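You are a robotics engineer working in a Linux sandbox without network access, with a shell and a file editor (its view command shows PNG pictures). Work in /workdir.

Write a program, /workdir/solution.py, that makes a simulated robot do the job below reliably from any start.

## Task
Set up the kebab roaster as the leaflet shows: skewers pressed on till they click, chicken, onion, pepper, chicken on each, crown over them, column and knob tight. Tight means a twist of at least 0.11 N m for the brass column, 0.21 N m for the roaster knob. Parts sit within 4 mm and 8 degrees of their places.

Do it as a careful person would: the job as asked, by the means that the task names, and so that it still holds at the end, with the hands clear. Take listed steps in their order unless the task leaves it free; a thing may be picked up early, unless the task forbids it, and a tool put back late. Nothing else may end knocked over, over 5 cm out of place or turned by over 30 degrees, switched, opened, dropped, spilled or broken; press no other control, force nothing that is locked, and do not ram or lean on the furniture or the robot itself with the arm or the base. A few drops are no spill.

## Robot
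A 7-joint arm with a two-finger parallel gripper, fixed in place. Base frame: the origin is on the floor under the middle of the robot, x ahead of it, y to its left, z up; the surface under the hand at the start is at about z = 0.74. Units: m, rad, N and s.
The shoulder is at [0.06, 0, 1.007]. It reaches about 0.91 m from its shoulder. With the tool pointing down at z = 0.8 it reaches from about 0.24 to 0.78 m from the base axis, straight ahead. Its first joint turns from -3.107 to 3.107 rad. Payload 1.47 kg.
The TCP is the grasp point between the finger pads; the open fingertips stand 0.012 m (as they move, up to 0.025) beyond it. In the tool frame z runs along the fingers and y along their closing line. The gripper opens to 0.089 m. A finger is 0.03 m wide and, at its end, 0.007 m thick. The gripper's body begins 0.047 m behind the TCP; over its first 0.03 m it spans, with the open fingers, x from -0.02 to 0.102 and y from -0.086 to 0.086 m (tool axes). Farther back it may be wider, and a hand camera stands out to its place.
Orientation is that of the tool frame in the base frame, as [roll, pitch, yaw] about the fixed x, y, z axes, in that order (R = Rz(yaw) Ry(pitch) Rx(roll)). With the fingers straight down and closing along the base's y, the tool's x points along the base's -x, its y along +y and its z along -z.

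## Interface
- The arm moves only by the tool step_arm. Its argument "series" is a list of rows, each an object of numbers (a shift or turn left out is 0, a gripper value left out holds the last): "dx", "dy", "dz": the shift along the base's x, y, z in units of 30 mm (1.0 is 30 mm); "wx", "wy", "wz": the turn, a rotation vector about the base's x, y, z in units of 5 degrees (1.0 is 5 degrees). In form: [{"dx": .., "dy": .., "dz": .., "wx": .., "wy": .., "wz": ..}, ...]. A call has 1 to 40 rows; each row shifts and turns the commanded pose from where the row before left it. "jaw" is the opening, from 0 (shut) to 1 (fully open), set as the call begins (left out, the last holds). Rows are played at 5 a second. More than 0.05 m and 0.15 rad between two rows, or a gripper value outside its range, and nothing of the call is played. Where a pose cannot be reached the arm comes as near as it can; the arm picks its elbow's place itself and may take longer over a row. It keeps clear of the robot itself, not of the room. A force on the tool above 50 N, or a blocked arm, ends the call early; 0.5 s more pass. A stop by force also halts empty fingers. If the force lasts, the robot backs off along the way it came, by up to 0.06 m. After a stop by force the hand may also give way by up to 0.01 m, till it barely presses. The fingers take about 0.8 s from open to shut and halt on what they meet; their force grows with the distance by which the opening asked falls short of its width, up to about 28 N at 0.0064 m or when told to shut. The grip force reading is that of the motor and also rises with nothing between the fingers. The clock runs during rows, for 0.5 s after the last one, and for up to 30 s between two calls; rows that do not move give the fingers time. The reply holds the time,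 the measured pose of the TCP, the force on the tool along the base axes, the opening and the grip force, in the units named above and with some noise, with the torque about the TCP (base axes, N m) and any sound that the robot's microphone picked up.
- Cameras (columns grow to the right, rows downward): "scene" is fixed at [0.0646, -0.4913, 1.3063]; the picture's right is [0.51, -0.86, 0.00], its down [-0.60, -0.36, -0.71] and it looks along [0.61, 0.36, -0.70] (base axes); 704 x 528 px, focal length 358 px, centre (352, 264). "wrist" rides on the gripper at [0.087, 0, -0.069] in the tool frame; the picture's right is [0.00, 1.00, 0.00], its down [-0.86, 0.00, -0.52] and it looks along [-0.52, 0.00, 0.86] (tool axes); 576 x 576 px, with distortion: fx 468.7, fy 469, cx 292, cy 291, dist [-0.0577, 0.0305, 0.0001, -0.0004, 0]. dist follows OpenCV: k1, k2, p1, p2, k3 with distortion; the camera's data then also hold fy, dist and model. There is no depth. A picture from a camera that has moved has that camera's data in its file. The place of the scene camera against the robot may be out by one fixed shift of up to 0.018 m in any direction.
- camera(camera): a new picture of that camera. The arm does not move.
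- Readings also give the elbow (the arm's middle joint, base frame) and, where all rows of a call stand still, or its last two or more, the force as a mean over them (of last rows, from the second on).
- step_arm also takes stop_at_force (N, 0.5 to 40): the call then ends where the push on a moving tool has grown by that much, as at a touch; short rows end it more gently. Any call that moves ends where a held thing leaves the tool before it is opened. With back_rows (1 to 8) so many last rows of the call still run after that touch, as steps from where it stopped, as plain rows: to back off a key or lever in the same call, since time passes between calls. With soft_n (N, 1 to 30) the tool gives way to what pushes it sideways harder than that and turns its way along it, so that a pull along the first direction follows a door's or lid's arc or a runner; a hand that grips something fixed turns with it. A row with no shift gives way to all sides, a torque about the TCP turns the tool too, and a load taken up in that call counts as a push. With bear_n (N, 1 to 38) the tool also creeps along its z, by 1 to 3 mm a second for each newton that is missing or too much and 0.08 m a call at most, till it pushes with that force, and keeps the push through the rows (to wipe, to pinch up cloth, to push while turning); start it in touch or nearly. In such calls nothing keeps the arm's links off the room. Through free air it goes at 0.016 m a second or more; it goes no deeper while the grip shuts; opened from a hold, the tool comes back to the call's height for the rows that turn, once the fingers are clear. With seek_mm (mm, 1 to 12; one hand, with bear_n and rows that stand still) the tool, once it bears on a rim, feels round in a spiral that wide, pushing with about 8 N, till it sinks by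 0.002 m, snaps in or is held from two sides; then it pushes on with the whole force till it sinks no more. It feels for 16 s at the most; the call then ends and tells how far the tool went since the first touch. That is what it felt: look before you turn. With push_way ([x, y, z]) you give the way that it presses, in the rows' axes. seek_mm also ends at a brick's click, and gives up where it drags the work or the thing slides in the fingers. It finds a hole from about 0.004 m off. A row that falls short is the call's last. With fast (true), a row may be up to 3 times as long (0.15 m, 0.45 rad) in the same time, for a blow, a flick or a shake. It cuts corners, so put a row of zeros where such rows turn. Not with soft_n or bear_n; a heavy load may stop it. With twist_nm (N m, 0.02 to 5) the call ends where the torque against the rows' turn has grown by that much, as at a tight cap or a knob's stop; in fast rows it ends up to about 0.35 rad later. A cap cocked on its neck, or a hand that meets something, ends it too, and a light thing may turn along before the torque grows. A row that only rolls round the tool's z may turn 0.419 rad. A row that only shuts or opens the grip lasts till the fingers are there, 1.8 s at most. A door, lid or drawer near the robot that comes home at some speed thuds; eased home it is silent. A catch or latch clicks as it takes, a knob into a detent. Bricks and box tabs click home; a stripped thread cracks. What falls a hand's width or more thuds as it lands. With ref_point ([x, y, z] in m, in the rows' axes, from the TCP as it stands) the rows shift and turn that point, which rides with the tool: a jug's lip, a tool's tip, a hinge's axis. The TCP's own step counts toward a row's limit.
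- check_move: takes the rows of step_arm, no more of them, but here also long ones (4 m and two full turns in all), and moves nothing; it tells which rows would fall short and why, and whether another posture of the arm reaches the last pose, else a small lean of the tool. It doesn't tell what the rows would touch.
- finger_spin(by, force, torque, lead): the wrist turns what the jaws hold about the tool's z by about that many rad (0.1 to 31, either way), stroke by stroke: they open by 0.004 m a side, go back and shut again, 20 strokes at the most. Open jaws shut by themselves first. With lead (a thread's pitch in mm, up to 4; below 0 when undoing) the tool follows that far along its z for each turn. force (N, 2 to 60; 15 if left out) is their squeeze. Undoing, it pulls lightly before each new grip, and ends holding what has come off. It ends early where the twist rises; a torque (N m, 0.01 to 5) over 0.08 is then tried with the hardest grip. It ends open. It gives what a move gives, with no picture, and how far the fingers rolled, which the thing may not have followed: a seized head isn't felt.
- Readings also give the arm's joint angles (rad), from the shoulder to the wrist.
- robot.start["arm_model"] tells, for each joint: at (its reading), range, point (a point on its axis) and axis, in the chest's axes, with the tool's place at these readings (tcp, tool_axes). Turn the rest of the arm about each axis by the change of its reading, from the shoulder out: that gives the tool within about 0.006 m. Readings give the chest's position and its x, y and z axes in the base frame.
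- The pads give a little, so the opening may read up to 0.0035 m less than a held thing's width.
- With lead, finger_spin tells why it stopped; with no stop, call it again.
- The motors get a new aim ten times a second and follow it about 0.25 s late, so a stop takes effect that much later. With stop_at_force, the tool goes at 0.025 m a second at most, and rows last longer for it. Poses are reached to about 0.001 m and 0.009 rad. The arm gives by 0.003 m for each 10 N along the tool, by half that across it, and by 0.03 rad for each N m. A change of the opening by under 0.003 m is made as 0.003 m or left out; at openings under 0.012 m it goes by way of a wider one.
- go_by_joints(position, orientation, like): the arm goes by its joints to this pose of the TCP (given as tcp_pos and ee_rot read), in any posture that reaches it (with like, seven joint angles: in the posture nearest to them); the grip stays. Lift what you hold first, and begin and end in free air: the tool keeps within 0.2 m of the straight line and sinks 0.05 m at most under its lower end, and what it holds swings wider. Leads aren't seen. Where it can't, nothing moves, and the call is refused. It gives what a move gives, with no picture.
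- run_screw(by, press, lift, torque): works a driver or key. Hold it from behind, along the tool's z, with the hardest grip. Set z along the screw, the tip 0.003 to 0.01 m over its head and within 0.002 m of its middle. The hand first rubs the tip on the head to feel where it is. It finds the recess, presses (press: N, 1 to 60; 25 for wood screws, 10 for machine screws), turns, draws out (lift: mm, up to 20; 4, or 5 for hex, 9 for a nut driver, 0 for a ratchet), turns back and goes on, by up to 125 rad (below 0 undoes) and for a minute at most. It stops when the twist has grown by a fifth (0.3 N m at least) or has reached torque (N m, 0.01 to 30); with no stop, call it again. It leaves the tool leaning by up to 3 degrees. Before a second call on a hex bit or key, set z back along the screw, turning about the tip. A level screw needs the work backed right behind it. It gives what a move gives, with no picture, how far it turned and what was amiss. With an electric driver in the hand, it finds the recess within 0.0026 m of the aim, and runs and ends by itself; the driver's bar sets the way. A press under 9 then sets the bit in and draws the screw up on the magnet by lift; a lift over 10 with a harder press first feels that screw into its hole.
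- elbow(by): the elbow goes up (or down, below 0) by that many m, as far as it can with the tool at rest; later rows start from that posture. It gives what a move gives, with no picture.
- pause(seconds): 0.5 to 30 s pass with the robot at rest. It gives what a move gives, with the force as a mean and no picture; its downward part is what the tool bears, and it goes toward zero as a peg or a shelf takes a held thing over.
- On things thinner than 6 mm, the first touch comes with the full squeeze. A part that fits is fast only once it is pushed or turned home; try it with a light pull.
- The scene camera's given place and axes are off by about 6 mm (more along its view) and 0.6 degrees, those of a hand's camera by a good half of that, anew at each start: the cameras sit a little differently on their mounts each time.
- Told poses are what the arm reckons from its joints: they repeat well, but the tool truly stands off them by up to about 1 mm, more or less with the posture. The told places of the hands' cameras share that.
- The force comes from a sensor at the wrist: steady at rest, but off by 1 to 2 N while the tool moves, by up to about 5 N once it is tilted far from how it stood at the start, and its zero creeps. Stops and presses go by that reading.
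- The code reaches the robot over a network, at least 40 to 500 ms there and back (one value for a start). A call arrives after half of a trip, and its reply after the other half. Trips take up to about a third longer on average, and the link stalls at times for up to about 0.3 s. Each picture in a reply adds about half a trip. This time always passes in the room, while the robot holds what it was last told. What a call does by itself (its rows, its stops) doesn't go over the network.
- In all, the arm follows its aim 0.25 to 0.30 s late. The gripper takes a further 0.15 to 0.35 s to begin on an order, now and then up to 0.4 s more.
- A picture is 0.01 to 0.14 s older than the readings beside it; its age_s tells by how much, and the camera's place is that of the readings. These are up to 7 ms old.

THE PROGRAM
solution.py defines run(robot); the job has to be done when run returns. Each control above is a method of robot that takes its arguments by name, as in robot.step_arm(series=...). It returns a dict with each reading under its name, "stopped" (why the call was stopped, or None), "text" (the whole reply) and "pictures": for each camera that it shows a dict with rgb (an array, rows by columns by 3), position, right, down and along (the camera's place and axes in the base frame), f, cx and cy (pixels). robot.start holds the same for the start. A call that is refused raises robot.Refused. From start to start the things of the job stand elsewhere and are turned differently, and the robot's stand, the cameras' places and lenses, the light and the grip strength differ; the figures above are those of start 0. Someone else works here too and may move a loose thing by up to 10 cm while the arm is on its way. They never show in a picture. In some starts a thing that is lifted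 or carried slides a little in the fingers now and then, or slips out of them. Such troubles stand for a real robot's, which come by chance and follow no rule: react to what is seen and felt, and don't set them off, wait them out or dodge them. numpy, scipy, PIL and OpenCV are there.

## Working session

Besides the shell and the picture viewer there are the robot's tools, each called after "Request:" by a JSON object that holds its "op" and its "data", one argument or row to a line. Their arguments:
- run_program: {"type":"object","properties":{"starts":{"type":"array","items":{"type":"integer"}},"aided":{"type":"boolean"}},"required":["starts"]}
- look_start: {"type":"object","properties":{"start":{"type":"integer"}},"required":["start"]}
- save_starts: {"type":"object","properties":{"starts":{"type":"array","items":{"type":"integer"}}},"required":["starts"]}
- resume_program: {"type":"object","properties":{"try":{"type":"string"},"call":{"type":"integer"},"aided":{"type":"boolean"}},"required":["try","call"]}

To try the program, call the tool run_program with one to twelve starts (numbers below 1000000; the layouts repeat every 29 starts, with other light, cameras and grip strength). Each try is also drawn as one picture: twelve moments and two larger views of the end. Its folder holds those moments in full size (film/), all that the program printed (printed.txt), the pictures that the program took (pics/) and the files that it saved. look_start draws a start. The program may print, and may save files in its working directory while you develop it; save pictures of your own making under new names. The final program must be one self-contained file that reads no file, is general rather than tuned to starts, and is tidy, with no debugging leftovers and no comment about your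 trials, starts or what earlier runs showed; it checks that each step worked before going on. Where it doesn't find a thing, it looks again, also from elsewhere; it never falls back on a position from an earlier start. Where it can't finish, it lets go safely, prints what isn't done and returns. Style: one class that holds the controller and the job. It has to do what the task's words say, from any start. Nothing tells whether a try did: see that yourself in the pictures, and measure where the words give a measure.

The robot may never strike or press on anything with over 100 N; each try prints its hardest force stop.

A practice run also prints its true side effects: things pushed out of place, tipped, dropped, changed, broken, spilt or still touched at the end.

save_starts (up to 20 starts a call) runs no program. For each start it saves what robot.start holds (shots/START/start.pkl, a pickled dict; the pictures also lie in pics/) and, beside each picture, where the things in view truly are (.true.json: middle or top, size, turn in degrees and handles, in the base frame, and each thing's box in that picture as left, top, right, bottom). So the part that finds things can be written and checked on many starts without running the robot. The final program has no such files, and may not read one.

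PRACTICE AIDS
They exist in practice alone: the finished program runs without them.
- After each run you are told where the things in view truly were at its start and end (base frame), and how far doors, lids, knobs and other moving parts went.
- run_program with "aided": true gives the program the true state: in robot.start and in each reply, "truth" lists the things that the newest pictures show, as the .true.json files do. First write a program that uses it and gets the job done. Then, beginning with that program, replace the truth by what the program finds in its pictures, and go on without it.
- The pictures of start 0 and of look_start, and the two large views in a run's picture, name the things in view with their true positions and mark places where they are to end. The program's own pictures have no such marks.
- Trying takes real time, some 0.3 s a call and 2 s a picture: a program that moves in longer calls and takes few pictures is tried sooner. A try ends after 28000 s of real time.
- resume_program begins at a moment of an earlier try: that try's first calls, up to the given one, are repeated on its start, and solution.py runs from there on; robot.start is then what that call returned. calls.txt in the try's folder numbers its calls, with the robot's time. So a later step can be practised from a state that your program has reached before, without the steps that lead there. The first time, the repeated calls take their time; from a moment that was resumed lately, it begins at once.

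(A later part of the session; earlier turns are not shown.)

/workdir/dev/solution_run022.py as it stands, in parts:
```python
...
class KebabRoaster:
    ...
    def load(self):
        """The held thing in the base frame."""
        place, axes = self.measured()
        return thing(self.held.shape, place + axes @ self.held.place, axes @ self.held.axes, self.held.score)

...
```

```bash
cd /workdir && sed -n 520,1040p solution.py
```

```text
        i, j = np.unravel_index(scores.argmax(), scores.shape)
        found.append(refine(moved(guesses[i], shifts[j]), views, 0.005, 0.1, (4, 2)))
        scores[length((middles - middles[i, j])[..., :2]) < 0.03] = -1
    return best(found, 12)


def straight_edges(view, least):
    """The lines of sight to the two ends of each straight edge of at least so many pixels."""
    edges = np.uint8(length(edge_map(view, 0)[..., :2]) > 0.7)
    ends = cv2.HoughLinesP(edges, 1, np.pi / 360, int(0.7 * least), minLineLength=least, maxLineGap=4)
    if ends is None:
        return []
    lens = np.array([[view.focal[0], 0, view.centre[0]], [0, view.focal[1], view.centre[1]], [0, 0, 1]])
    sights = cv2.undistortPoints(ends.reshape(-1, 1, 2).astype(float), lens, view.dist).reshape(-1, 2, 2)
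    return np.concatenate([sights, np.ones_like(sights[..., :1])], -1) @ view.axes.T


def can_rest(a, b, board, pan):
    """Whether a post can lie through two points. Only the roaster is there to lean on."""
    centre, (low, high) = (a + b) / 2, sorted([a[2], b[2]])
    ceiling = BOARD_Z + np.interp(length((centre - pan.place)[:2]), [0.07, 0.12, 0.22], [0.15, 0.07, 0.035])
    return TABLE_Z - 0.01 < low < BOARD_Z + 0.04 and high < ceiling and on_table(board, centre)


def search_fallen(kind, views, board, pan, near, reach):
    """The likeliest posts that lie or lean along some straight edge, within reach of a place; the best first."""
    rim, skirt = (placed(board, line)
                  for line in (BOARD.lines[0], BOARD.lines[0] * [1.1, 1, 1] + UP * (TABLE_Z - BOARD_Z)))
    whole, views = views, [masked(view, np.stack([rim[1:], rim[:-1], skirt[1:], skirt[:-1]], 1)) for view in views]
    heights = BOARD_Z + np.array([-0.010, -0.002, 0.005, 0.012, 0.02, 0.028, 0.037, 0.048, 0.06, 0.075, 0.095, 0.12])
    slides, guesses = grid(np.zeros(3), (0.045, 0.5 * kind.width), 0.003).reshape(-1, 3)[:, :2], []
    for view in views:
        for sights in straight_edges(view, 0.04 / pixel_size(view, near)):
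            across, along = unit(np.cross(*sights)), []
            ends = (view.place + np.outer((heights - view.place[2]) / min(sight[2], -0.01), sight) for sight in sights)
            for a, b in product(*ends):
                centre = (a + b) / 2
                if length(b - a) < 0.15 and length(centre - near) < reach and can_rest(a, b, board, pan):
                    for axis in unit(np.array([b - a, a - b])):
                        guess = thing(kind, centre - axis * kind.height / 2,
                                      np.stack([across, np.cross(axis, across), axis], 1))
                        along.append(best_of(guess, views, slides @ [axis, across], 0.0018))
            guesses += best(along, 2)
    found = [refine(guess, views, 0.006, 0.2, (6, 4, 3, 2)) for guess in best(guesses, 40)]
    if kind is SKEWER:  # any straight edge looks like its rod, but few have its foot
        for item in found:
            foot = best_shift(thing(FOOT, item.place, item.axes), whole, [0.004] * 3, 0.001)
            item.score = (item.score + foot.score) / 2
    found = [item for item in best(found, 40) if can_rest(item.place, placed(item, UP * kind.height), board, pan)]
    return [item for i, item in enumerate(found)
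            if all(length(middle(item) - middle(other)) > 0.06 for other in found[:i])]


def fit_standing(item, views, board):
    """The thing as it would stand upright near where it was seen."""
    place = support(board, middle(item))
    guesses = [best_shift(thing(item.shape, place, axes), views, (0.012, 0.012, 0), 0.002)
               for axes in yaws(item.shape, 0.004)]
    return best(refine(guess, views, [0.004, 0.004, 0], [0, 0, 0.3]) for guess in best(guesses, 2))


def out_of_the_board(post, board):
    """A fallen post with its ends no lower than they can lie."""
    ends = placed(post, np.outer([0, post.shape.height], UP))
    lowest = support(board, middle(post))[2] + np.array([0.0133, 0.003] if post.shape is SKEWER else 0.0087)
    ends[:, 2] = np.maximum(ends[:, 2], lowest)
    return moved(post, ends.mean(0) - middle(post), np.cross(post.axes[:, 2], unit(ends[1] - ends[0])))


def bore_shade(item, views):
    """How much darker the bore in a thing's underside is than the face round it, in the views that would show it."""
    shades = [0.0]
    for view in views:
        if unit(view.place - item.place) @ item.axes[:, 2] < -0.4:
            bore, face = (sample(view.rgb, project(view, placed(item, ring(radius, 0)))).mean()
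                          for radius in (0.0012, 0.007))
            shades.append((face - bore) / (face + 1))
    return max(shades)


def right_way_round(column, views):
    """The column with its stud and its bore at the ends where the views show them."""
    other = moved(column, column.axes[:, 2] * (SHOULDER_OF_COLUMN - COLUMN.height), column.axes[:, 0] * np.pi)
    return max(column, other, key=lambda item: match(thing(STUD, item.place, item.axes), views, blur=0.0006)[0]
               + 0.3 * bore_shade(item, views))


def fit_leaning(item, views):
    """The thing in whatever way it leans or lies near where it was seen."""
    kind = item.shape
    if kind in POSTS:
        leans = [np.eye(3)]
        if tilt(item.axes) < 0.4:  # it may sit cocked on its pin
            leans += [turn(level(way) * lean) for lean in (0.1, 0.2, 0.3) for way in np.arange(10) * np.pi / 5]
        groups = [[lean @ item.axes @ axes for lean in leans] for axes in yaws(kind, 0.003)]
    elif kind is CROWN:
        groups = [[item.axes]] + [[turn(level(way) * 0.19) @ upright(item.axes)] for way in np.arange(8) * np.pi / 4]
    else:
        groups = [[turn(level(way) * lean) @ axes for axes in yaws(kind, 0.012)
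                   for way in np.linspace(0, 2 * np.pi, int(18 * np.sin(lean)) + 1, endpoint=False)]
                  for lean in np.radians(np.arange(0, 181 if kind is KNOB else 91, 18))]
    found, pivot = [], 0 if kind in POSTS else kind.height / 2
    for group in groups:
        guesses = [thing(kind, item.place + (item.axes - axes)[:, 2] * pivot, axes) for axes in group]
        guesses = [best_shift(guess, views, (0.009, 0.009, 0.012), 0.003) for guess in guesses]
        found += [refine(guess, views, 0.006, 0.5, (7, 5, 3, 2, 2)) for guess in best(guesses, 3)]
    if kind is KNOB:
        for knob in found:
            knob.score += 0.2 * (bore_shade(knob, views) > 0.65)
    return right_way_round(best(found), views) if kind is COLUMN else best(found)


def fit_shifted(held, view):
    """A held thing, in the tool frame, after the least shift that explains a picture."""
    top = placed(held, UP * held.shape.height)
    sight = unit((held.place if held.shape in POSTS else top) - view.place)
    shifts = grid(np.zeros(3), (0.009, 0.003), 0.0005).reshape(-1, 3) @ [[sight[2], 0, -sight[0]], [0, 1, 0], sight]
    scores = match(held, [view], shifts, 0.0005) - 8 * length(shifts)
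    if held.shape in FOOD:
        scores += match(thing(HOLE, top, held.axes), [view], shifts, 0.0003)
    found = refine(moved(held, shifts[scores.argmax()]), [view], 0.0003, (0.004, 0.001, 0.03), (4, 3, 2))
    return moved(found, -sight * ((found.place - held.place) @ sight))


def fit_swung(held, view):
    """A held thing, in the tool frame, wherever it has slid or swung to between the pads."""
    pads, guesses = UP * 0.012, []
    for swing, sag in product(np.arange(-8, 9) * 0.04, np.arange(5 if held.shape in POSTS else 1) * 0.012):
        axes = turn([0, swing, 0])
        guess = thing(held.shape, pads + axes @ (held.place - sag * held.axes[:, 2] - pads), axes @ held.axes)
        guesses.append(best_shift(guess, [view], (0.006, 0.002, 0.006), 0.002))
    found = [refine(guess, [view], 0.001, 0.02, (9, 6, 3, 2)) for guess in best(guesses, len(guesses) // 3)]
    return max(found, key=lambda item: item.score - 0.2 * length(turn_between(held.axes, item.axes)))


def fit_pan(kind, views, place, half):
    """The pan with whatever is on it, turned any way, within so far of a place."""
    cells = grid(place, half - 0.021, 0.05).reshape(-1, 3)
    bowl = best(best_shift(thing(BOWL, cell), views, (0.026, 0.026, 0), 0.004) for cell in cells)
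    bowl = refine(bowl, views, [0.01, 0.01, 0], 0, (7, 4, 2))
    guesses = [best_shift(thing(kind, bowl.place, axes), views[-3:], (0, 0, 0), 0.003) for axes in yaws(kind, 0.006)]
    return best(refine(guess, views, [0.002, 0.002, 0], [0, 0, 0.05]) for guess in best(guesses, 8))


def fit_mount(far, close, place):
    """How the camera sits off its told pose, from far and close pictures of the empty pan; and the pan.

    The pan's score is that of the close picture that fits worst.
    """
    seen = [refine(best_shift(thing(BOWL, place), [view], (0.04, 0.04, 0), 0.003), [view], 0.01, 0, (9, 6, 4, 2)).place
            for view in close]
    rates = np.concatenate([np.hstack([np.eye(3)[:, :2], -view.axes]) for view in close])
    solved = np.linalg.lstsq(rates, np.ravel(seen - UP * BOARD_Z), rcond=None)[0]
    mount = np.append(solved[2:], np.zeros(3))
    views = [remount(view, mount) for view in far + close]
    pan = fit_pan(PAN, views, at_height(solved, BOARD_Z), 0.025)
    pan = refine(pan, views, [0.002, 0.002, 0], [0, 0, 0.05], (7, 5, 4, 3, 3, 2, 2, 2, 2), mount)
    pan.score = min(match(pan, [view])[0] for view in close)
    return mount, pan


def blue_votes(views):
    """For each view, how far its pixels are among the bluest, from -1 to 1, whatever the light's colour."""
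    pictures = np.array([cv2.GaussianBlur(np.float32(view.rgb), (0, 0), 2) for view in views])
    blueness = (pictures[..., 2] - pictures[..., 0]) / (pictures[..., 2] + pictures[..., 0] + 20)
    votes = np.clip((blueness - np.percentile(blueness, 97.5) + 0.1) / 0.03, -1, 1)
    return np.float32(votes * [view.valid for view in views])


def find_board(views):
    """The blue rectangle with a border that is not blue, to about a centimetre."""
    step, found, votes = 0.006, [], blue_votes(views)
    inner = tuple(int(2 * h / step) | 1 for h in BOARD_HALF[::-1])
    outer = tuple(n + 12 for n in inner)
    for yaw in np.radians(np.arange(-90, 90, 1.5)):
        points = grid(UP * BOARD_Z, 1.15, step, yaw)
        plan = np.clip(sum(sample(vote, project(v, points)) for v, vote in zip(views, votes)), -1, 1)
        inside, whole = (cv2.boxFilter(plan, -1, size, normalize=False) for size in (inner, outer))
        score = inside / np.prod(inner) - (whole - inside) / (np.prod(outer) - np.prod(inner))
        score[length(points[..., :2]) > 0.85] = -2
        cell = np.unravel_index(score.argmax(), score.shape)
        away = yaw if points[cell] @ level(yaw) > 0 else yaw + np.pi
        found.append(thing(BOARD, points[cell], turn(UP * away), score[cell]))
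    return best(found)


def find_leaflet(views, board):
    """The leaflet, which stands behind the board: its foot by the edges, its ends by the colour."""
    for view in views:
        view.maps.clear()
    views = [without(view, [board]) for view in views]
    places = placed(board, np.array([[0.25, side, TABLE_Z - BOARD_Z] for side in np.arange(-4, 5) * 0.06]))
    guesses = [thing(LEAFLET, place, turn(UP * yaw) @ board.axes)
               for yaw, place in product(np.arange(-8, 9) * 0.03, places)]
    guesses = best((best_shift(guess, views, (0.048, 0.048, 0), 0.006) for guess in guesses), 6)
    leaflet = best(refine(guess, views, [0.01, 0.01, 0], [0, 0, 0.05]) for guess in guesses)
    strips = placed(leaflet, np.array([[[0.006, side, 0.01], [-0.012, side, 0]] for side in np.arange(-45, 46) * 0.01]))
    votes, shifts = 0, np.arange(-24, 25) * 0.01
    for view in views:
        pixels = project(view, strips)
        on_sheet, in_front = (tint(sample(view.rgb, pixels)) @ [1, -1]).T
        votes += np.clip((in_front - on_sheet) / 0.2 - 1, -1, 1) * sample(view.valid, pixels).min(1)
    paper = np.convolve(np.clip(votes, -1, 1), np.ones(43), 'valid') - 20 * np.abs(shifts)
    return moved(leaflet, leaflet.axes[:, 1] * shifts[paper.argmax()])


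def tint_of_board(views, board):
    points = grid(board.place, BOARD_HALF - 0.02, 0.005, compass(board.axes[:, 0]))
    pixels = [project(view, points) for view in views]
    tints = [tint(sample(view.rgb, at))[sample(view.valid, at) > 0.99] for view, at in zip(views, pixels)]
    return np.median(np.concatenate(tints), 0)


# ---------------------------------------------------------------- arm and hand
# A hand pose is a place, a heading (the way that the hand camera looks)
# and a pitch (how far the fingers tip toward that heading); the closing line stays level.

SHOULDER = np.array([0.06, 0.0, 1.007])
UPPER_ARM, UPPER_BEND = np.hypot(0.0525, 0.293), np.arctan2(0.0525, 0.293)
FOREARM, FOREARM_BEND = np.hypot(0.0775, 0.3425), np.arctan2(-0.0775, 0.3425)
WRIST_BACK, WRIST_ASIDE = 0.247, 0.076
MAX_STRETCH = 0.641
FULL_GAP = 0.0887
PALM = 0.047
CAMERA_PLACE = np.array([0.087, 0.0, -0.069])
CAMERA_LEAN = 0.543
CLEAR_Z = BOARD_Z + 0.165
WALL = 0.6  # to the left of the board's middle
PITCHES = np.arange(-20, 15) * 0.05
GRIP_HEIGHTS = {'column': 0.096, 'skewer': 0.078, 'knob': 0.019}


def hand(heading, pitch):
    heading, pitch = np.broadcast_arrays(np.asarray(heading, float), np.asarray(pitch, float))
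    y = level(heading + np.pi / 2)
    z = level(heading) * np.sin(pitch)[..., None] - UP * np.cos(pitch)[..., None]
    return np.stack([np.cross(y, z), y, z], -1)


def posture(place, axes):
    """The joint angles with the elbow up, and the distance from the shoulder to the wrist."""
    x, z = axes[..., 0], axes[..., 2]
    flange = place - WRIST_BACK * z - SHOULDER
    forearm = unit(flange)
    for _ in range(12):
        aside = unit(forearm - dot(forearm, z)[..., None] * z)
        wrist = flange - WRIST_ASIDE * aside
        stretch = np.linalg.norm(wrist, axis=-1)
        swing = np.arctan2(wrist[..., 1], wrist[..., 0])
        slope = np.arccos(wrist[..., 2] / stretch)
        upper, fore = (np.arccos(np.clip((a * a + stretch ** 2 - b * b) / (2 * a * stretch), -1, 1))
                       for a, b in ((UPPER_ARM, FOREARM), (FOREARM, UPPER_ARM)))
        lift, bend = slope - upper - UPPER_BEND, slope + fore - FOREARM_BEND
        forearm = level(swing) * np.sin(bend)[..., None] + UP * np.cos(bend)[..., None]
    hinge, plane = np.cross(aside, z), level(swing + np.pi / 2)
    twist = np.arctan2(dot(np.cross(plane, hinge), forearm), dot(plane, hinge))
    flex = np.arctan2(dot(forearm, aside), dot(forearm, z))
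    roll = np.arctan2(dot(np.cross(aside, x), z), dot(aside, x))
    return np.stack([swing, lift, 0 * lift, bend - lift, twist, flex, roll], -1), stretch


def strain(place, axes):
    """How awkward a pose is for the arm: 0 when easy, infinite when out of reach."""
    joints, stretch = posture(place, axes)
    elbow, twist, flex, roll = joints[..., 3], np.abs(joints[..., 4]), joints[..., 5], np.abs(joints[..., 6])
    able = (stretch < MAX_STRETCH) & (elbow < 3.12) & (twist < 1.5) & (flex > 0.2) & (roll < 2.9)
    cost = 3 * np.maximum(roll - 2.3, 0) + 5 * np.maximum(0.45 - flex, 0) + np.maximum(twist - 0.8, 0)
    return np.where(able, cost, np.inf)


def within_reach(place, axes):
    """The places, drawn in toward the shoulder as far as the arm needs."""
    for _ in range(4):
        excess = np.maximum(posture(place, axes)[1] - MAX_STRETCH, 0)
        place = place - excess[..., None] * unit((place - SHOULDER) * [1, 1, 0])
    return place


def nearest_pitch(kind, pitch):
    """The nearest pitch at which the hand can stand a thing on the board; a post gives it more room."""
    more = 0.3 * (kind in POSTS)
    return np.clip(pitch, PITCHES[0] - more, PITCHES[-1] + more / 2)


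def bearing(place):
    return np.arctan2(place[..., 1] - SHOULDER[1], place[..., 0] - SHOULDER[0])


def fingertip(gap):
    """How far the fingertips stand beyond the TCP at an opening."""
    return np.sqrt(0.055 ** 2 - (0.0355 - (FULL_GAP - gap) / 2) ** 2) - 0.030


def hand_boxes(gap):
    """The hand's half on the side of +y as boxes (low and high corner) in the tool frame."""
    y, tip = gap / 2, fingertip(gap)
    return np.array([[[-0.015, y, tip - 0.016], [0.015, y + 0.007, tip]],
                     [[-0.015, y, tip - 0.060], [0.015, y + 0.013, tip - 0.016]],
                     [[-0.015, y, tip - 0.075], [0.015, y + 0.024, tip - 0.040]],
                     [[-0.010, y, -0.090], [0.010, y + 0.044, tip - 0.060]],
                     [[-0.020, 0, -0.077], [0.020, 0.054, -PALM]],
                     [[-0.034, 0, -0.150], [0.034, 0.054, -0.075]],
                     [[-0.057, 0, -0.125], [-0.030, 0.018, -0.078]],
                     [[0.066, 0, -0.110], [0.104, 0.022, -0.062]],
                     [[-0.050, 0, -0.300], [0.050, 0.050, -0.150]]])


def corners(boxes):
    pick = np.array([[i, j, k] for i in (0, 1) for j in (0, 1) for k in (0, 1)])
    half = boxes[:, pick, np.arange(3)]
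    return np.concatenate([half, half * [1, -1, 1]])


def clearance(place, axes, gap, points):
    """The least distance between the hand, on its way straight down to a pose, and some points."""
    points = points[length((points - place)[:, :2]) < 0.25]
    local = (np.concatenate([points - UP * above for above in (0, 0.015, 0.03)]) - place) @ axes
    local[:, 1] = np.abs(local[:, 1])
    return min(length(np.maximum(np.maximum(low - local, local - high), 0)).min(initial=1)
               for low, high in hand_boxes(gap))


def off_the_walls(board, places, axes):
    """The places, drawn back as far as the hand needs to pass the wall on the left and the leaflet behind."""
    points = places[:, None] + corners(hand_boxes(FULL_GAP)).reshape(-1, 3) @ axes.swapaxes(1, 2)
    back, left, height = np.moveaxis((points - board.place) @ board.axes, -1, 0)
    excess = np.stack([back - 0.21 - 0.57 * height, left - (WALL - 0.02)], -1).max(1)
    return places - np.maximum(excess, 0) @ board.axes[:, :2].T


def width_across(item, heading):
    """How wide a thing is between the fingers."""
    if item.shape in FOOD:
        return np.ptp(placed(item, item.shape.points) @ level(heading + np.pi / 2))
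    askew = np.arcsin(abs(item.axes[:, 2] @ level(heading + np.pi / 2)))
    return item.shape.width / np.cos(askew) + 0.035 * np.tan(askew)


def between_pads(held):
    """A thing, in the tool frame, as the closing fingers leave it: in the middle, and a post squared up."""
    held = moved(held, [0, -middle(held)[1], 0])
    axis = held.axes[:, 2]
    return moved(held, spin=np.cross(axis, unit(axis * [1, 0, 1]))) if held.shape in (*POSTS, KNOB) else held


def grips(item, crowded):
    """The ways to take a thing, as points between the pads with a heading and a cost each.

    For a crowded place there are more of them: askew, and off the thing's middle.
    """
    kind, axis = item.shape, item.axes[:, 2]
    if kind is CROWN:
        return [(placed(item, share * end + UP * 0.005), compass(item.axes @ end) + back, back + 10 * (share - 0.49))
                for end in PEGS for back in (0, np.pi) for share in (0.49, 0.6)[:1 + crowded]]
    if axis[2] > 0.7:
        height = GRIP_HEIGHTS.get(kind.name, kind.height / 2)
    else:
        height = 0.065 if kind in POSTS else kind.height / 2
    if abs(axis[2]) < 0.98:
        headings, offs = compass(axis) + np.array([0, np.pi]), np.arange(-3, 4) * 0.12
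    else:
        count = max(kind.sides, 4) if kind.sides else 36
        headings = compass(item.axes[:, 0]) + np.arange(count) * 2 * np.pi / count
        offs = np.arange(-4, 5) * 0.16 if crowded and count == 4 else [0]
    ways = []
    for heading, off, slide in product(headings, offs, (0, -0.6, 0.6, -1, 1) if crowded else [0]):
        if kind in POSTS:
            point = placed(item, UP * np.clip(height + 0.045 * slide, 0.02 + COLLAR * (kind is SKEWER), 0.105))
        else:
            point = placed(item, UP * height) + slide * 0.007 * level(heading + off)
        ways.append((point, heading + off, 6 * abs(off) + 3 * abs(slide)))
    return ways


# ---------------------------------------------------------------- the job

COLUMN_TORQUE, KNOB_TORQUE = 0.17, 0.29
FAINTLY_SEEN, SEEN, CLEARLY_SEEN = 0.25, 0.33, 0.42
STUD_TOP = SEAT + COLUMN.height
PIN = 0.014
BAYS = -0.076 * unit(PEGS)  # the places in the pan that leave the most room for the fingers


def recipe():
    """The leaflet's steps in their order, each as a part and its seat in the pan's frame."""
    steps = [(COLUMN, UP * SEAT)] + [(SKEWER, peg + UP * SEAT) for peg in PEGS]
    height = SEAT + COLLAR
    for kind in (CHICKEN, ONION, PEPPER, CHICKEN):
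        steps += [(kind, peg + UP * height) for peg in PEGS]
        height += kind.height
    height = SEAT + SHOULDER_OF_COLUMN
    return steps + [(CROWN, UP * height), (KNOB, UP * (height + CROWN.height))]


class KebabRoaster:
    """A step that goes wrong raises RuntimeError; the work place is then looked over and the step tried again."""

    def __init__(self, robot):
        self.robot = robot
        self.reading = robot.start
        self.mount = np.zeros(6)
        self.board_tint = np.zeros(2)
        self.board = self.leaflet = self.pan = None
        self.held = None  # in the tool frame
        self.mounted = []  # in the pan's frame
        self.loose = []
        self.doubted = []  # finds that a close look did not bear out
        self.blocked = []  # grips at which the fingers met something
        self.tried = []  # places from which the hand has set out to fetch something
        self.pins = []  # the tops of the pins on which the posts stood
        self.take_measured_pose()
        view = make_view(robot.camera(camera='wrist')['pictures']['wrist'])
        self.camera_in_tool = {'told_place': (view.place - self.place) @ self.axes,
                               'told_axes': self.axes.T @ view.axes}

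    # ---- moving

    def measured(self):
        return np.array(self.reading['tcp_pos'], float), Rotation.from_euler('xyz', self.reading['ee_rot']).as_matrix()

    def take_measured_pose(self):
        self.place, self.axes = self.measured()
        self.heading = np.arctan2(-self.axes[0, 1], self.axes[1, 1])
        self.pitch = np.arctan2(self.axes[:, 2] @ level(self.heading), -self.axes[2, 2])

    def follow(self, poses, step=0.044, rest=2, **options):
        """Moves through poses (place, heading, pitch); False if the arm was stopped."""
        rows = []
        for place, heading, pitch in poses:
            axes = hand(heading, pitch)
            shift, spin = place - self.place, turn_between(self.axes, axes)
            count = int(np.ceil(max(length(shift) / step, length(spin) / 0.145) - 1e-4))
            if count:
                values = np.concatenate([shift / 0.03, np.degrees(spin) / 5]) / count
                rows += [dict(zip(('dx', 'dy', 'dz', 'wx', 'wy', 'wz'), values.tolist()))] * count
            self.place, self.axes, self.heading, self.pitch = np.array(place, float), axes, heading, pitch
        rows += [{'dx': 0.0}] * (rest if rows else 1)
        for first in range(0, len(rows), 40):
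            self.reading = self.robot.step_arm(series=rows[first:first + 40], **options)
            stopped = self.reading['stopped'] or self.out_of_reach()
            if stopped:
                self.take_measured_pose()
            self.check_hold()
            if stopped:
                return False
        return True

    def out_of_reach(self):
        return any(key.startswith('out of reach') for key in self.reading)

    def check_hold(self):
        if self.held and (self.reading['gripper_force'] < 3 or self.reading['finger_gap'] < 0.003):
            self.held = None
            raise RuntimeError('it is not between the fingers')

    def clear_height(self):
        """The height of the TCP at which the hand and its load pass over everything."""
        hang = length(placed(self.held, self.held.shape.points)).max() if self.held and self.held.shape in POSTS else 0
        return CLEAR_Z + max(hang, 0.045 if self.held else 0.025)

    def route(self, place, heading, pitch):
        """Three lists of poses: up, round the shoulder above everything on the table, and down."""
        ends = []
        for p, h, t, roll in ((self.place, self.heading, self.pitch, self.reading['joint angles'][6]),
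                              (place, heading, pitch, posture(place, hand(heading, pitch))[0][6])):
            unwound = bearing(p) + np.pi - roll
            ends.append([bearing(p), length((p - SHOULDER)[:2]), p[2], unwound + wrap(h - unwound), t])
        start, end = np.array(ends)
        share = np.linspace(0, 1, 400)[:, None]
        over = start + (end - start) * share
        over[:, 2] = np.maximum(over[:, 2], self.clear_height())
        if abs((end - start)[3] - (end - start)[0]) > 1.0:
            over[:, 4] *= np.clip(np.abs(share[:, 0] - 0.5) * 4 - 1, 0, 1)
        path = np.concatenate([start + (over[0] - start) * share, over, over[-1] + (end - over[-1]) * share])
        axes = hand(path[:, 3], path[:, 4])
        places = within_reach(SHOULDER * [1, 1, 0] + level(path[:, 0]) * path[:, 1:2] + UP * path[:, 2:3], axes)
        places[400:800] = off_the_walls(self.board, places[400:800], axes[400:800])
        effort = np.maximum(length(np.diff(places, axis=0)) / 0.040, length(np.diff(path[:, 3:], axis=0)) / 0.125)
        legs = []
        for first in (0, 400, 800):
            done = np.cumsum(effort[first:first + 399])
            marks = np.linspace(0, done[-1], int(np.ceil(done[-1] - 1e-3)) + 1)[1:]
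            legs.append([(places[i], *path[i, 3:]) for i in first + 1 + np.searchsorted(done, marks - 1e-9)])
        return legs

    def travel(self, place, heading, pitch, gap=None):
        """Goes to a pose from above; slowly and ready to stop once it is among the things."""
        options = {} if gap is None else {'jaw': float(min(gap / FULL_GAP, 1))}
        goal = [(place, heading, pitch)]
        for attempt in range(3):
            if attempt or abs(self.reading['joint angles'][2]) > 0.7:
                self.tidy_posture()
            up, over, down = self.route(place, heading, pitch)
            if down:
                there = self.follow(up + over, **options) and self.follow(down + goal, stop_at_force=8)
            else:
                there = self.follow(up + over + goal, **options)
            if there:
                return
            if not self.out_of_reach():
                self.blocked.append((place, hand(heading, pitch)))
                raise RuntimeError('the hand met something')
        raise RuntimeError('the arm could not get there')

    def tidy_posture(self):
        """Brings the elbow back up, well above the table."""
        height = max(self.place[2], self.clear_height() + 0.06)
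        self.follow([(within_reach(at_height(self.place, height), self.axes), self.heading, self.pitch)], rest=0)
        radius = np.clip(length((self.place - SHOULDER)[:2]), 0.36, 0.5)
        place = at_height(SHOULDER + radius * level(bearing(self.place)), height)
        self.swing_to(place, hand(bearing(place) + np.pi - np.clip(self.reading['joint angles'][6], -1.8, 1.8), 0.0))

    def swing_to(self, place, axes):
        """Goes to a pose by the joints, with the elbow up; stays where there is no way."""
        try:
            self.reading = self.robot.go_by_joints(position=place.tolist(), like=posture(place, axes)[0].tolist(),
                                                   orientation=Rotation.from_matrix(axes).as_euler('xyz').tolist())
        except self.robot.Refused:
            return
        self.take_measured_pose()
```

```bash
cd /workdir && sed -n 1040,1320p solution.py
```

```text
    def settle(self, place, heading, pitch, tolerance):
        """Goes straight to a pose in free air, and trims it by the readings."""
        for _ in range(5):
            now, axes = self.measured()
            if (length((now - place) * [1, 1, 0.5]) < tolerance
                    and length(turn_between(hand(heading, pitch), axes)) < 10 * tolerance):
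                return
            self.place = self.place + 0.7 * (now - self.place)
            self.axes = turn(0.7 * turn_between(self.axes, axes)) @ self.axes
            if not self.follow([(place, heading, pitch)], step=0.02):
                raise RuntimeError('the arm was stopped')

    def rise(self, by, step=0.02, **options):
        return self.follow([(self.place + UP * by, self.heading, self.pitch)], step=step, rest=0, **options)

    def lower(self, by, force, step=0.002):
        """Goes down until something pushes back with a force; gives the way that was left."""
        goal = self.measured()[0][2] - by
        self.rise(-by, step, stop_at_force=force)
        return self.measured()[0][2] - goal

    def set_gap(self, gap):
        self.follow([], jaw=float(min(gap / FULL_GAP, 1)))

    # ---- looking

    def look(self):
        view = remount(make_view(self.robot.camera(camera='wrist')['pictures']['wrist']), self.mount)
        view.board_tint = self.board_tint
        place, axes = self.measured()
        return masked(view, place + corners(hand_boxes(self.reading['finger_gap'])[:3]) @ axes.T)

    def look_from(self, target, distance, heading, pitch):
        """A picture of a target from about that distance, heading and pitch, as the arm allows."""
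        headings, pitches, distances = (a.ravel() for a in np.meshgrid(
            heading + np.radians(np.arange(-180, 180, 10)), pitch + np.arange(-6, 7) * 0.1,
            distance * np.array([0.85, 1, 1.15, 1.3, 1.5])))
        axes = hand(headings, pitches)
        sight = hand(headings, pitches + CAMERA_LEAN)[..., 2]
        places = target - sight * distances[:, None] - axes @ CAMERA_PLACE
        cost = (strain(places, axes) + np.abs(headings - heading) + 2 * np.abs(pitches - pitch)
                + 3 * np.abs(distances / distance - 1))
        cramped = length(off_the_walls(self.board, places, axes) - places) > 0
        cost[cramped | (places[:, 2] < self.clear_height()) | (pitches < -0.8)] = np.inf
        i = cost.argmin()
        if not np.isfinite(cost[i]):
            raise RuntimeError('there is no place to look from')
        self.travel(places[i], headings[i], pitches[i], None if self.held else FULL_GAP)
        return without(self.look(), [self.load()] if self.held else [])

    def look_round(self, side):
        """A picture straight down from high up, at a bearing from the shoulder."""
        self.swing_to(at_height(SHOULDER + 0.4 * level(side), BOARD_Z + 0.42), hand(side + np.pi, -CAMERA_LEAN))
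        return self.look()

    def overview(self, attempt):
        """Pictures of the whole board; each attempt takes them from other sides."""
        away, left = compass(self.board.axes[:, 0]), self.board.axes[:, 1]
        sides = (-0.31, 0.0, 0.31)[::1 if (self.place - self.board.place) @ left < 0 else -1]
        heading = away + np.pi + (0, 0.7, -0.7)[attempt % 3]
        return [self.look_from(self.board.place + side * left, 0.47 + 0.04 * min(attempt, 2), heading, -0.45)
                for side in sides]

    def survey(self, attempt):
        """Finds the board and the pan, and gauges the hand camera on the pan."""
        self.board = find_board([make_view(self.robot.camera(camera='scene')['pictures']['scene'])])
        self.tidy_posture()
        if self.board.score < 1:
            self.board = find_board([self.look_round(side) for side in (-0.5, 0.1, 0.7)])
        views = self.overview(attempt)
        self.board = find_board(views)
        place = fit_pan(BOWL, views, self.board.place, 0.17).place
        close = [self.look_from(place, 0.28, bearing(place) + side, pitch)
                 for side, pitch in ((0.8, 0.0), (1.9, 0.3), (np.pi, 0.0), (4.4, 0.3), (5.5, -0.2))]
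        mount, pan = fit_mount(views, close, place)
        if pan.score < SEEN:
            raise RuntimeError('the pan was not found')
        self.mount, self.pan = mount, pan
        self.board = refine(find_board(views), views, [0.02, 0.02, 0], [0, 0, 0.05], (14, 8, 4, 2))
        self.board_tint[:] = tint_of_board(views, self.board)
        self.leaflet = find_leaflet(views + close, self.board)
        return views

    def track_pan(self, views):
        """Follows the pan's small shifts in some pictures; False if it had to be looked for anew."""
        pan = refine(self.pan, views, [0.002, 0.002, 0], [0, 0, 0.02], (3, 2, 2))
        if pan.score < 0.85 * self.pan.score:
            pan = best([pan, fit_pan(pan.shape, views, pan.place, 0.025)])
        if pan.score > (FAINTLY_SEEN if length(placed(pan, PEGS) - placed(self.pan, PEGS)).max() < 0.004 else SEEN):
            self.pan = pan
            return True
        views = [self.look_from(self.pan.place, 0.45, bearing(self.pan.place) + side, -0.3) for side in (2.2, 4.1)]
        pan = fit_pan(pan.shape, views, self.pan.place, 0.17)
        if pan.score < SEEN:
            raise RuntimeError('the pan was not found')
        self.pan = pan
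        return False

    def take_stock(self, attempt):
        """Finds the pan and all the parts that are still loose."""
        views = self.overview(attempt) if self.pan else self.survey(attempt)
        self.track_pan(views)
        self.loose = []
        for kind, count in ((PEPPER, 3), (CHICKEN, 6), (ONION, 3), (COLUMN, 1), (CROWN, 1), (KNOB, 1), (SKEWER, 3)):
            count -= sum(item.shape is kind for item in self.mounted)
            if not count:
                continue
            known = [item for item in self.loose if item.score > SEEN] + [self.pan, self.leaflet]
            rest = [without(view, known) for view in views]
            found = search(kind, rest, self.board, self.board.place, 0.6)
            if kind in POSTS and found[count - 1].score < CLEARLY_SEEN:
                cocked = [fit_leaning(item, rest) for item in found[:count + 2]]
                found = [new if new.score > CLEARLY_SEEN else old for old, new in zip(found, cocked)]
                rest = [without(view, [item for item in found if item.score > CLEARLY_SEEN]) for view in rest]
                found += search_fallen(kind, rest, self.board, self.pan, self.board.place, 0.6)
            for item in found:
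                item.score -= 0.1 * sum(other.shape is kind and length(middle(other) - middle(item)) < 0.02
                                        for other in self.doubted)
            self.loose += best(found, count)
        self.pins = self.pins or [item.place + UP * PIN for item in self.loose if item.shape in POSTS]

    def examine(self, item, attempt):
        """A close look at a loose thing from several sides; gives its pose."""
        kind, centre = item.shape, middle(item)
        sides = ((1.7, np.pi, -1.7) if attempt else (1.9, -1.9))[::1 if self.reading['joint angles'][6] > 0 else -1]
        heading = bearing(centre) + (0, 0.5, -0.5)[attempt % 3]
        views = [without(self.look_from(centre, 0.29, heading + side, 0.1), [self.pan, self.leaflet]) for side in sides]
        fallen = kind in POSTS and tilt(item.axes) > 0.4
        near = (search_fallen(kind, views, self.board, self.pan, centre, 0.08) if fallen
                else search(kind, views, self.board, centre, 0.08))
        nearest = max(near, key=lambda other: other.score - 3 * length(middle(other) - centre), default=item)
        standing, leaning = fit_standing(nearest, views, self.board), fit_leaning(nearest, views)
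        found = standing if standing.score > leaning.score - 0.05 else leaning
        if found.score < (FAINTLY_SEEN if fallen else CLEARLY_SEEN):
            self.doubted.append(item)
            raise RuntimeError('it is not where it was seen')
        outward = unit(found.place - self.board.place) * [1, 1, 0]
        if kind in FOOD and found.axes[:, 2] @ (UP + 0.3 * outward) < 0:
            found = moved(found, spin=found.axes[:, 0] * np.pi)
        return out_of_the_board(found, self.board) if kind in POSTS and abs(found.axes[2, 2]) < 0.4 else found

    # ---- handling

    def in_pan(self, item):
        return length((cloud(item) - self.pan.place)[:, :2]).min() < BOWL.radius - 0.015

    def load(self):
        """The held thing in the base frame."""
        place, axes = self.measured()
        return thing(self.held.shape, place + axes @ self.held.place, axes @ self.held.axes, self.held.score)

    def watch_load(self, view):
        """Measures how the held thing sits between the fingers."""
        view = remount(Item(**{**vars(view), **self.camera_in_tool, 'valid': np.ones_like(view.valid), 'maps': {}}),
                       self.mount)
        before, self.held = self.held, fit_shifted(self.held, view)
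        if before.shape in FOOD:
            return
        post = before.shape in POSTS
        swung = fit_swung(before if post else self.held, view)
        least = max(swung.score - 0.1, FAINTLY_SEEN) if post else 0.8 * FAINTLY_SEEN
        if self.held.score < least or length(self.held.place - before.place) > (0.0012 if before.score else 0.0025):
            self.held = swung if swung.score > SEEN else before
            if not post or self.held is before:
                raise RuntimeError('it has slid between the fingers')

    def sagged(self):
        """Whether the held thing is a post that has slid well down between the fingers."""
        return self.held.shape in POSTS and self.held.place[2] > GRIP_HEIGHTS[self.held.shape.name] + 0.023

    def obstacles(self):
        """Points on all the things, and on the wall to the left of the board."""
        wall = np.stack(np.meshgrid(np.arange(-0.6, 0.6, 0.015), WALL, np.arange(0, 0.4, 0.015)), -1).reshape(-1, 3)
        rim = np.concatenate([ring(0.111, 0.023, count=120), ring(0.107, 0.013, count=120)])
        things = [cloud(item) for item in self.loose + [self.pan, self.leaflet]]
        return np.concatenate([placed(self.board, wall), placed(self.pan, rim), self.pins, *things])

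    def ground_gap(self, place, axes, gap):
        """How far the hand is above the board or the table."""
        points = place + np.linspace(*np.split(corners(hand_boxes(gap)), 2, 1), 9).reshape(-1, 3) @ axes.T
        ground = np.interp(beside(self.board, points), [0.003, 0.010], [BOARD_Z, TABLE_Z])
        ground[length((points - self.pan.place)[:, :2]) < BOWL.radius] = BOARD_Z + PAN_FLOOR
        return (points[:, 2] - ground).min()

    def choose(self, options, lift, sweep=(0,)):
        """The best of some hand poses (cost, place, heading, pitch, gap) that the arm can come down to.

        sweep lists the shifts from there at which the hand needs room.
        """
        costs, places, headings, pitches, gaps = (np.array(column) for column in zip(*options))
        axes, points = hand(headings, pitches), np.concatenate([self.obstacles() - shift for shift in sweep])
        roll = posture(places, axes)[0][:, 6] - self.reading['joint angles'][6]
        costs = costs + strain(places, axes) + strain(places + UP * lift, axes) + 0.04 * np.abs(roll)
        least, choice = np.inf, None
        for i in np.argsort(costs):
            if costs[i] >= least:
                break
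            if not clearance(places[i], axes[i], gaps[i], points[::13]):
                continue
            free = clearance(places[i], axes[i], gaps[i], points)
            cost = costs[i] + 8 * max(1 - free / 0.012, 0) ** 3 if free > 0.0005 else np.inf
            cost += 5 * sum(length(place - places[i]) < 0.01 and length(turn_between(way, axes[i])) < 0.3
                            for place, way in self.blocked)
            if cost < least:
                least, choice = cost, options[i][1:]
        if choice is None:
            raise RuntimeError('there is no room for the hand')
        return choice

    def plan_grasp(self, item, crowded):
        options = []
        for point, heading, cost in grips(item, crowded):
            lean = np.arctan2(-item.axes[:, 2] @ level(heading), item.axes[2, 2])
            span = width_across(item, heading)
            for pitch in PITCHES:
                axes, righting = hand(heading, pitch), wrap(pitch - lean)
                place = point - 0.012 * axes[:, 2]
                lift = max(0.002 - self.ground_gap(place, axes, span),
                           0.001 - self.ground_gap(place, axes, span + 0.016), 0)
                too_far = abs(righting - nearest_pitch(item.shape, righting))
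                effort = cost + 3 * abs(righting) + 6 * min(too_far, 1) + pitch ** 2
                effort += 100 * lift if lift < 0.016 else np.inf
                options += [(effort + 40 * (0.016 - room), place + UP * lift, heading, pitch, span + room)
                            for room in (0.016, 0.008)]
        return self.choose(options, 0.03)

    def close_on(self, item):
        """Shuts the fingers; on food only until they squeeze lightly."""
        if item.shape not in FOOD:
            return self.set_gap(0.0)
        for squeeze in (0.0055, 0.0086, 0.0117):
            self.set_gap(min(width_across(item, self.heading), ONION.width) - squeeze)
            if self.reading['gripper_force'] > 6:
                break

    def grasp(self, item, crowded=False):
        place, heading, pitch, gap = self.plan_grasp(item, crowded)
        self.travel(place + UP * 0.03, heading, pitch, gap)
        again = refine(item, [self.look()], [0.001, 0.001, 0], 0)
        if again.score < min(FAINTLY_SEEN, 0.4 * item.score):
            if not self.in_pan(item):
                raise RuntimeError('it has been moved')
            again = item  # the roaster may hide it
        place = place + (again.place - item.place) / 2
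        self.settle(place + UP * 0.03, heading, pitch, 0.0015)
        if self.lower(self.measured()[0][2] - place[2], 8, 0.005) > 0.004:
            self.blocked.append((place, hand(heading, pitch)))
            raise RuntimeError('the fingers met something')
        self.settle(place, heading, pitch, 0.0005 if item.shape in (COLUMN, KNOB) else 0.0012)
        self.close_on(item)
        place, axes = self.measured()
        self.held = between_pads(thing(item.shape, (again.place - place) @ axes, axes.T @ again.axes))
        self.check_hold()

    def let_go(self):
        self.held = None
        self.set_gap(self.reading['finger_gap'] + 0.014)
        self.rise(0.03)

    def way_to_bay(self, item):
        return min((placed(self.pan, BAYS) - middle(item)) * [1, 1, 0], key=length)

    def drag(self, item, shift):
        """Slides a thing along under the shut fingertips."""
        top = at_height(middle(item), placed(item, item.shape.points)[:, 2].max())
        options = []
        for heading, pitch, ahead in product(np.radians(np.arange(0, 360, 15)), PITCHES[::2], (0, 0.008, 0.014)):
            axes = hand(heading, pitch)
            lowest = [0.015 * np.sign(pitch.round(3)), 0, fingertip(0)]
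            options.append((pitch ** 2 + 50 * ahead, top + ahead * unit(shift) - axes @ lowest, heading, pitch, 0.0))
        place, heading, pitch, gap = self.choose(options, 0.03, np.linspace(0, shift, 3))
        self.travel(place + UP * 0.008, heading, pitch, gap)
        self.lower(0.02, 3)
        self.follow([(self.place + shift, heading, pitch)], step=0.003, rest=0, bear_n=4, push_way=[0, 0, -1])
        self.take_measured_pose()
        self.rise(0.03)
        return moved(item, shift)

    def lift(self):
        if not self.rise(0.03, 0.005, stop_at_force=7):
```

```bash
cd /workdir && sed -n 1320,1600p solution.py
```

```text
        if not self.rise(0.03, 0.005, stop_at_force=7):
            self.let_go()
            raise RuntimeError('something holds it down')

    def put_back(self):
        """Lowers a post that has just been lifted and lets go of it; False if it does not come to stand."""
        self.lower(0.03, 4)
        if self.load().place[2] > BOARD_Z + PIN / 3:
            self.lift()
            return False
        self.let_go()
        return True

    def leave_edge(self):
        """Brings a load in from the table's front edge before it goes up high, where there is room."""
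        inward = max(0.08 - BOARD_HALF[0] - (self.load().place - self.board.place) @ self.board.axes[:, 0], 0)
        place = self.place + inward * (self.board.axes[:, 0] + 0.5 * UP)
        points = self.obstacles()
        tall = points[points[:, 2] > placed(self.load(), self.held.shape.points)[:, 2].min() + 0.018]
        if inward and length((tall - (place + self.place) / 2)[:, :2]).min() > 0.15:
            self.follow([(at + UP * 0.025, self.heading, self.pitch) for at in (self.place, place)], step=0.025, rest=0)

    def upright_pitch(self):
        """The hand's pitch at which the held thing stands upright."""
        return np.arctan2(-self.held.axes[0, 2], -self.held.axes[2, 2])

    def well_held(self):
        """Whether the held thing can go to its place as it sits in the hand."""
        if self.held.shape in POSTS:
            return -0.5 < self.upright_pitch() < 0.75
        centred = self.held.shape is CROWN or abs(middle(self.held)[0]) < 0.010
        return centred and abs(self.held.axes[1, 2]) < 0.12 and abs(self.upright_pitch()) < 0.55

    def plan_set_down(self):
        """The hand pose that has the held thing on a free spot: upright if the hand can tip so far, or else lying."""
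        pitch, kind = self.upright_pitch(), self.held.shape
        reach = kind.radius
        if abs(pitch - nearest_pitch(kind, pitch)) > (0.05 if kind in POSTS else 0.55):
            pitch, reach = pitch - np.sign(pitch) * np.pi / 2, max(reach, kind.height / 2)
        spots = grid(self.board.place, BOARD_HALF - reach - 0.03, 0.03, compass(self.board.axes[:, 0])).reshape(-1, 3)
        taken = np.concatenate([self.pins] + [cloud(item) for item in self.loose + [self.pan]])
        free = np.array([min(length((taken - spot)[:, :2]).min(), length(spot - self.pan.place) - BOWL.radius)
                         for spot in spots])
        costs = (40 * np.maximum(reach + 0.06 - free, 0) + 10 * np.maximum(reach + 0.08 + beside(self.board, spots), 0)
                 + 3 * np.abs(length((spots - SHOULDER)[:, :2]) - 0.47))
        options, gap = [], self.reading['finger_gap'] + 0.014
        for i, heading, share in product(np.argsort(costs)[:16], np.radians(np.arange(0, 360, 20)), (1.0, 0.85, 0.7)):
            tipped = share * nearest_pitch(kind, pitch)
            axes = hand(heading, tipped)
            place = spots[i] - at_height(axes @ middle(self.held), (placed(self.held, kind.points) @ axes[2]).min())
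            fall = max(0.002 - self.ground_gap(place, axes, gap), 0)
            top_inward = max(-(axes @ self.held.axes[:, 2]) @ level(bearing(place)), 0)
            unsteady = (8 + 20 * (kind in POSTS)) * abs(tipped - pitch) + 300 * fall * (kind in POSTS)
            options.append((costs[i] + unsteady + top_inward, place + UP * fall, heading, tipped, gap))
        return self.choose(options, 0.03)[:3]

    def set_down(self):
        """Puts the held thing on the board, elsewhere if it meets something early; gives its pose."""
        for _ in range(3):
            place, heading, pitch = self.plan_set_down()
            self.travel(place + UP * 0.02, heading, pitch)
            if self.lower(0.021, 4, 0.003) < 0.011:
                break
            self.pins.append(at_height(middle(self.load()), BOARD_Z + PIN))
            self.rise(0.005)
        item = self.load()
        self.let_go()
        return item

    def take_off_list(self, item, attempt):
        """Examines a loose thing that is about to be handled; gives its pose."""
        item = self.examine(item, attempt)
        listed = min((other for other in self.loose if other.shape is item.shape),
                     key=lambda other: length(middle(other) - middle(item)))
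        self.loose = [other for other in self.loose if other is not listed]
        return item

    def make_room(self, item, attempt):
        """Moves the nearest loose neighbour of a thing to a free spot."""
        others = [other for other in self.loose if other is not item and other.score > SEEN]
        gaps = [length(cloud(other)[:, None] - cloud(item)[::7]).min() for other in others]
        if min(gaps, default=1) < 0.06:
            self.grasp(self.take_off_list(others[np.argmin(gaps)], attempt), crowded=True)
            self.lift()
            self.loose.append(self.set_down())

    def fetch(self, kind, attempt):
        """Takes a thing of a kind so that it can be held upright; turns it over on the board where needed."""
        item = max((other for other in self.loose if other.shape is kind),
                   key=lambda other: other.score + (other.score > SEEN and self.in_pan(other)))
        setbacks = sum(length(middle(item) - place) < 0.025 for place in self.tried)
        self.tried.append(middle(item))
        if attempt and setbacks > 1:
            self.make_room(item, attempt)
        drags = 2 * (kind in (*FOOD, KNOB) and setbacks < 3)
        for _ in range(6):
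            item = self.take_off_list(item, attempt)
            if drags and self.in_pan(item) and length(self.way_to_bay(item)) > 0.008:
                item, drags = self.drag(item, self.way_to_bay(item)), drags - 1
            else:
                self.grasp(item, crowded=attempt > 0)
                self.lift()
                if self.well_held():
                    self.watch_load(self.look())
                    if not (self.sagged() and self.put_back()):
                        return self.leave_edge()
                else:
                    self.leave_edge()
                    item = self.set_down()
            self.loose.append(item)
        raise RuntimeError('it could not be turned upright')

    def pose_for(self, point, heading):
        """The hand pose that has the held thing upright on a point of the pan's frame."""
        pitch = self.upright_pitch()
        return placed(self.pan, point) - hand(heading, pitch) @ self.held.place, heading, pitch

    def crown_heading(self, near):
        """The nearest heading at which the crown's rings are over the skewers."""
        arm = hand(near, self.upright_pitch()) @ self.held.axes @ PEGS[0]
        return near + wrap(compass(self.pan.axes @ PEGS[0]) - compass(arm), 2 * np.pi / 3)

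    def line_up(self, top, depth):
        """Carries the held thing over the top of a peg, rod or stud and looks at both; gives the heading."""
        kind = self.held.shape
        for _ in range(3):
            headings = ([self.crown_heading(near) for near in (0, 2.1, 4.2)] if kind is CROWN
                        else np.radians(np.arange(0, 360, 10)))
            inward = compass(-self.pan.axes @ top)
            options = [(6 * length(top[:2]) * abs(wrap(heading - inward)), *self.pose_for(top - UP * depth, heading),
                        kind.width + 0.014) for heading in headings]
            heading = self.choose(options, depth + 0.04)[1]
            self.travel(*self.pose_for(top + UP * 0.04, heading))
            view = self.look()
            self.watch_load(view)
            if self.track_pan([without(view, [self.load()])]) and abs(self.upright_pitch() - self.pitch) < 0.1:
                return self.crown_heading(heading) if kind is CROWN else heading
        raise RuntimeError('it could not be lined up')

    def slide_on(self, top, depth):
        """Lowers the held thing over a peg, rod or stud, trying a little to each side if it lands on the end.

        Gives the way by which it stays short of the depth.
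        """
        heading = self.line_up(top, depth)
        stride, above, entry, enough = ((0.0025, 0.008, 0.024, 0.014) if self.held.shape in FOOD
                                        else (0.0011, 0.005, 0.012, 0.0045))
        for ahead, aside in ((0, 0), (1, 0), (-1, 0), (2, 0), (-2, 0), (0, 1), (0, -1)):
            place, heading, pitch = self.pose_for(top + UP * above, heading)
            place = place + stride * (ahead * level(heading) + aside * level(heading + np.pi / 2))
            self.settle(place, heading, pitch, 0.4 * stride)
            left = self.lower(above + entry, 4)
            if left > entry - enough:
                left = self.lower(left, 7)
            if left < entry - enough:
                return self.lower(left + depth - entry, 7, 0.005 if depth > 0.03 else 0.002) if depth > entry else left
            self.rise(above + entry - left + 0.002)
        raise RuntimeError('it would not go on')

    def seen_at(self, kind, seat, tolerance):
        """The thing that pictures show at a seat, or no more than so far over it; None if they show none."""
        views = []
        for side in (0.3, -0.6, 1.1):
            target = placed(self.pan, seat * [0.5, 0.5, 0.7] + UP * kind.height / 2)
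            heading = compass(-self.pan.axes @ seat) if length(seat[:2]) else bearing(target) + np.pi
            views.append(self.look_from(target, 0.3, heading + side, 0.3))
            if not self.track_pan(views[-1:]):
                continue
            place = placed(self.pan, seat)
            guesses = [best_shift(thing(kind, place + UP * 0.008, axes), views, (0, 0, 0.012), 0.002)
                       for axes in yaws(kind, 0.002)]
            found = best(refine(guess, views, [0.0003, 0.0003, 0.003], [0, 0, 0.2]) for guess in best(guesses, 3))
            if found.score > FAINTLY_SEEN and abs(found.place[2] - place[2]) < tolerance:
                return found
        return None

    def grip_upright(self, kind, seat):
        """Takes a grip from straight above on a thing that is on its peg or stud, unless the hand has one."""
        if self.held and (abs(self.pitch) > 0.02 or abs(self.held.place[0]) > 0.0018 or self.sagged()):
            self.let_go()
        if not self.held:
            item = self.seen_at(kind, seat, 0.02)
            if not item:
                raise RuntimeError('it did not stay on')
            self.grasp(item)

    # ---- the steps

    def put_on(self, kind, seat):
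        if kind in FOOD:
            tip = SEAT + SKEWER.height
            self.slide_on(at_height(seat, tip), min(self.held.place[2] + PALM, tip - seat[2]) - 0.006)
            self.let_go()
        elif kind is CROWN:
            if self.slide_on(UP * STUD_TOP, STUD_TOP - seat[2]) > 0.012:
                raise RuntimeError('its rings did not go over the skewers')
            self.let_go()
        else:
            self.slide_on(at_height(seat, STUD_TOP if kind is KNOB else PEG_TOP), 0.012)

    def screw_tight(self, torque):
        self.held = None
        for _ in range(6):
            self.reading = self.robot.finger_spin(by=31, lead=1, torque=torque)
            self.take_measured_pose()
            if 'torque asked' in (self.reading['stopped'] or ''):
                return
        raise RuntimeError('it did not come tight')

    def press_home(self):
        """Pushes in short steps until the click. Under load the arm gives outward, which is made up for."""
        aim = self.measured()[0]
        push = -0.003 * (UP + 0.4 * level(bearing(aim)))
        for _ in range(14):
            self.follow([(self.place + push + (aim - self.measured()[0]) * [0.7, 0.7, 0], self.heading, self.pitch)])
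            clicked = 'heard' in self.reading
            if clicked or self.reading['ft_force'][2] > 38:
                break
        home = self.measured()[0]
        self.follow([(home + UP * (0 if clicked else 0.004), self.heading, self.pitch)], step=0.01)
        if not clicked and self.measured()[0][2] > home[2] + 0.002:
            raise RuntimeError('it did not click, and it yields to a light pull')

    def make_fast(self, kind, seat):
        self.grip_upright(kind, seat)
        if kind is SKEWER:
            self.press_home()
        else:
            self.screw_tight(KNOB_TORQUE if kind is KNOB else COLUMN_TORQUE)
        self.let_go()

    def free_hand(self):
        if self.held:
            self.lift()
            self.set_down()
        elif self.place[2] < self.clear_height():
            self.rise(0.03)

    def mount_part(self, kind, seat):
        """One step of the leaflet, in several attempts if need be; False if all of them fail."""
        brought = False
        for attempt in range(7):
            try:
                if attempt:
                    self.free_hand()
                if not (brought and self.seen_at(kind, seat, 0.02)):
                    if attempt or not any(item.shape is kind for item in self.loose):
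                        self.take_stock(attempt)
                    self.fetch(kind, attempt)
                    brought = True
                    self.put_on(kind, seat)
                if kind in (COLUMN, SKEWER, KNOB):
                    self.make_fast(kind, seat)
                if not self.seen_at(kind, seat, 0.0035):
                    raise RuntimeError('it is not seen in its place')
                self.mounted.append(thing(kind, seat))
                self.pan.shape = roaster_shape(self.mounted)
                return True
            except (RuntimeError, self.robot.Refused) as setback:
                print(f'Setback with the {kind.name}: {setback}.')
        return False

    def run(self):
        steps = recipe()
        while steps and self.mount_part(*steps[0]):
            steps.pop(0)
        print('Not done: ' + ', '.join(kind.name for kind, _ in steps) + '.' if steps else 'The roaster is set up.')
        try:
            self.free_hand()
        except (RuntimeError, self.robot.Refused) as setback:
            print(f'The part in the hand could not be put down: {setback}.')
        self.tidy_posture()


def run(robot):
    KebabRoaster(robot).run()
```

```bash
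cd /workdir && python3 - <<'E'
import glob, json, os
for s in (262,264,268,272,269):
    out=[]
    fs=sorted(glob.glob(f'runs/022_start{s}/pics/*_wrist.json'))
    for i,f in enumerate(fs):
        j=json.load(open(f))
        p=j.get('position')
        if p[2]>1.17: out.append(os.path.basename(f)[:3])
    print(s,len(fs),'high views:',out)
E
```

```text
262 124 high views: ['008', '010', '013', '479', '481', '483']
264 146 high views: ['007', '009', '012', '213', '215', '217']
268 143 high views: ['007', '009', '012', '224', '226', '228', '504', '506', '509']
272 139 high views: ['007', '009', '012', '257', '259', '261']
269 129 high views: ['007', '009', '012']
```

```bash
cd /workdir && python3 - <<'E'
import glob, os
from PIL import Image, ImageDraw
W=260
rows=[(262,479),(264,213),(268,224),(268,504),(272,257)]
im=Image.new('RGB',(7*W,len(rows)*W))
for r,(s,n) in enumerate(rows):
    fs=[f for f in sorted(glob.glob(f'runs/022_start{s}/pics/*_wrist.png')) if int(os.path.basename(f)[:3])<n][-7:]
    for c,f in enumerate(fs):
        a=Image.open(f).convert('RGB').resize((W,W))
        ImageDraw.Draw(a).text((5,5),f'{s}:{os.path.basename(f)[:3]}',fill=(255,255,0))
        im.paste(a,(c*W,r*W))
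im.save('/tmp/setb022.jpg',quality=85)
E
```

```text
(no output)
```

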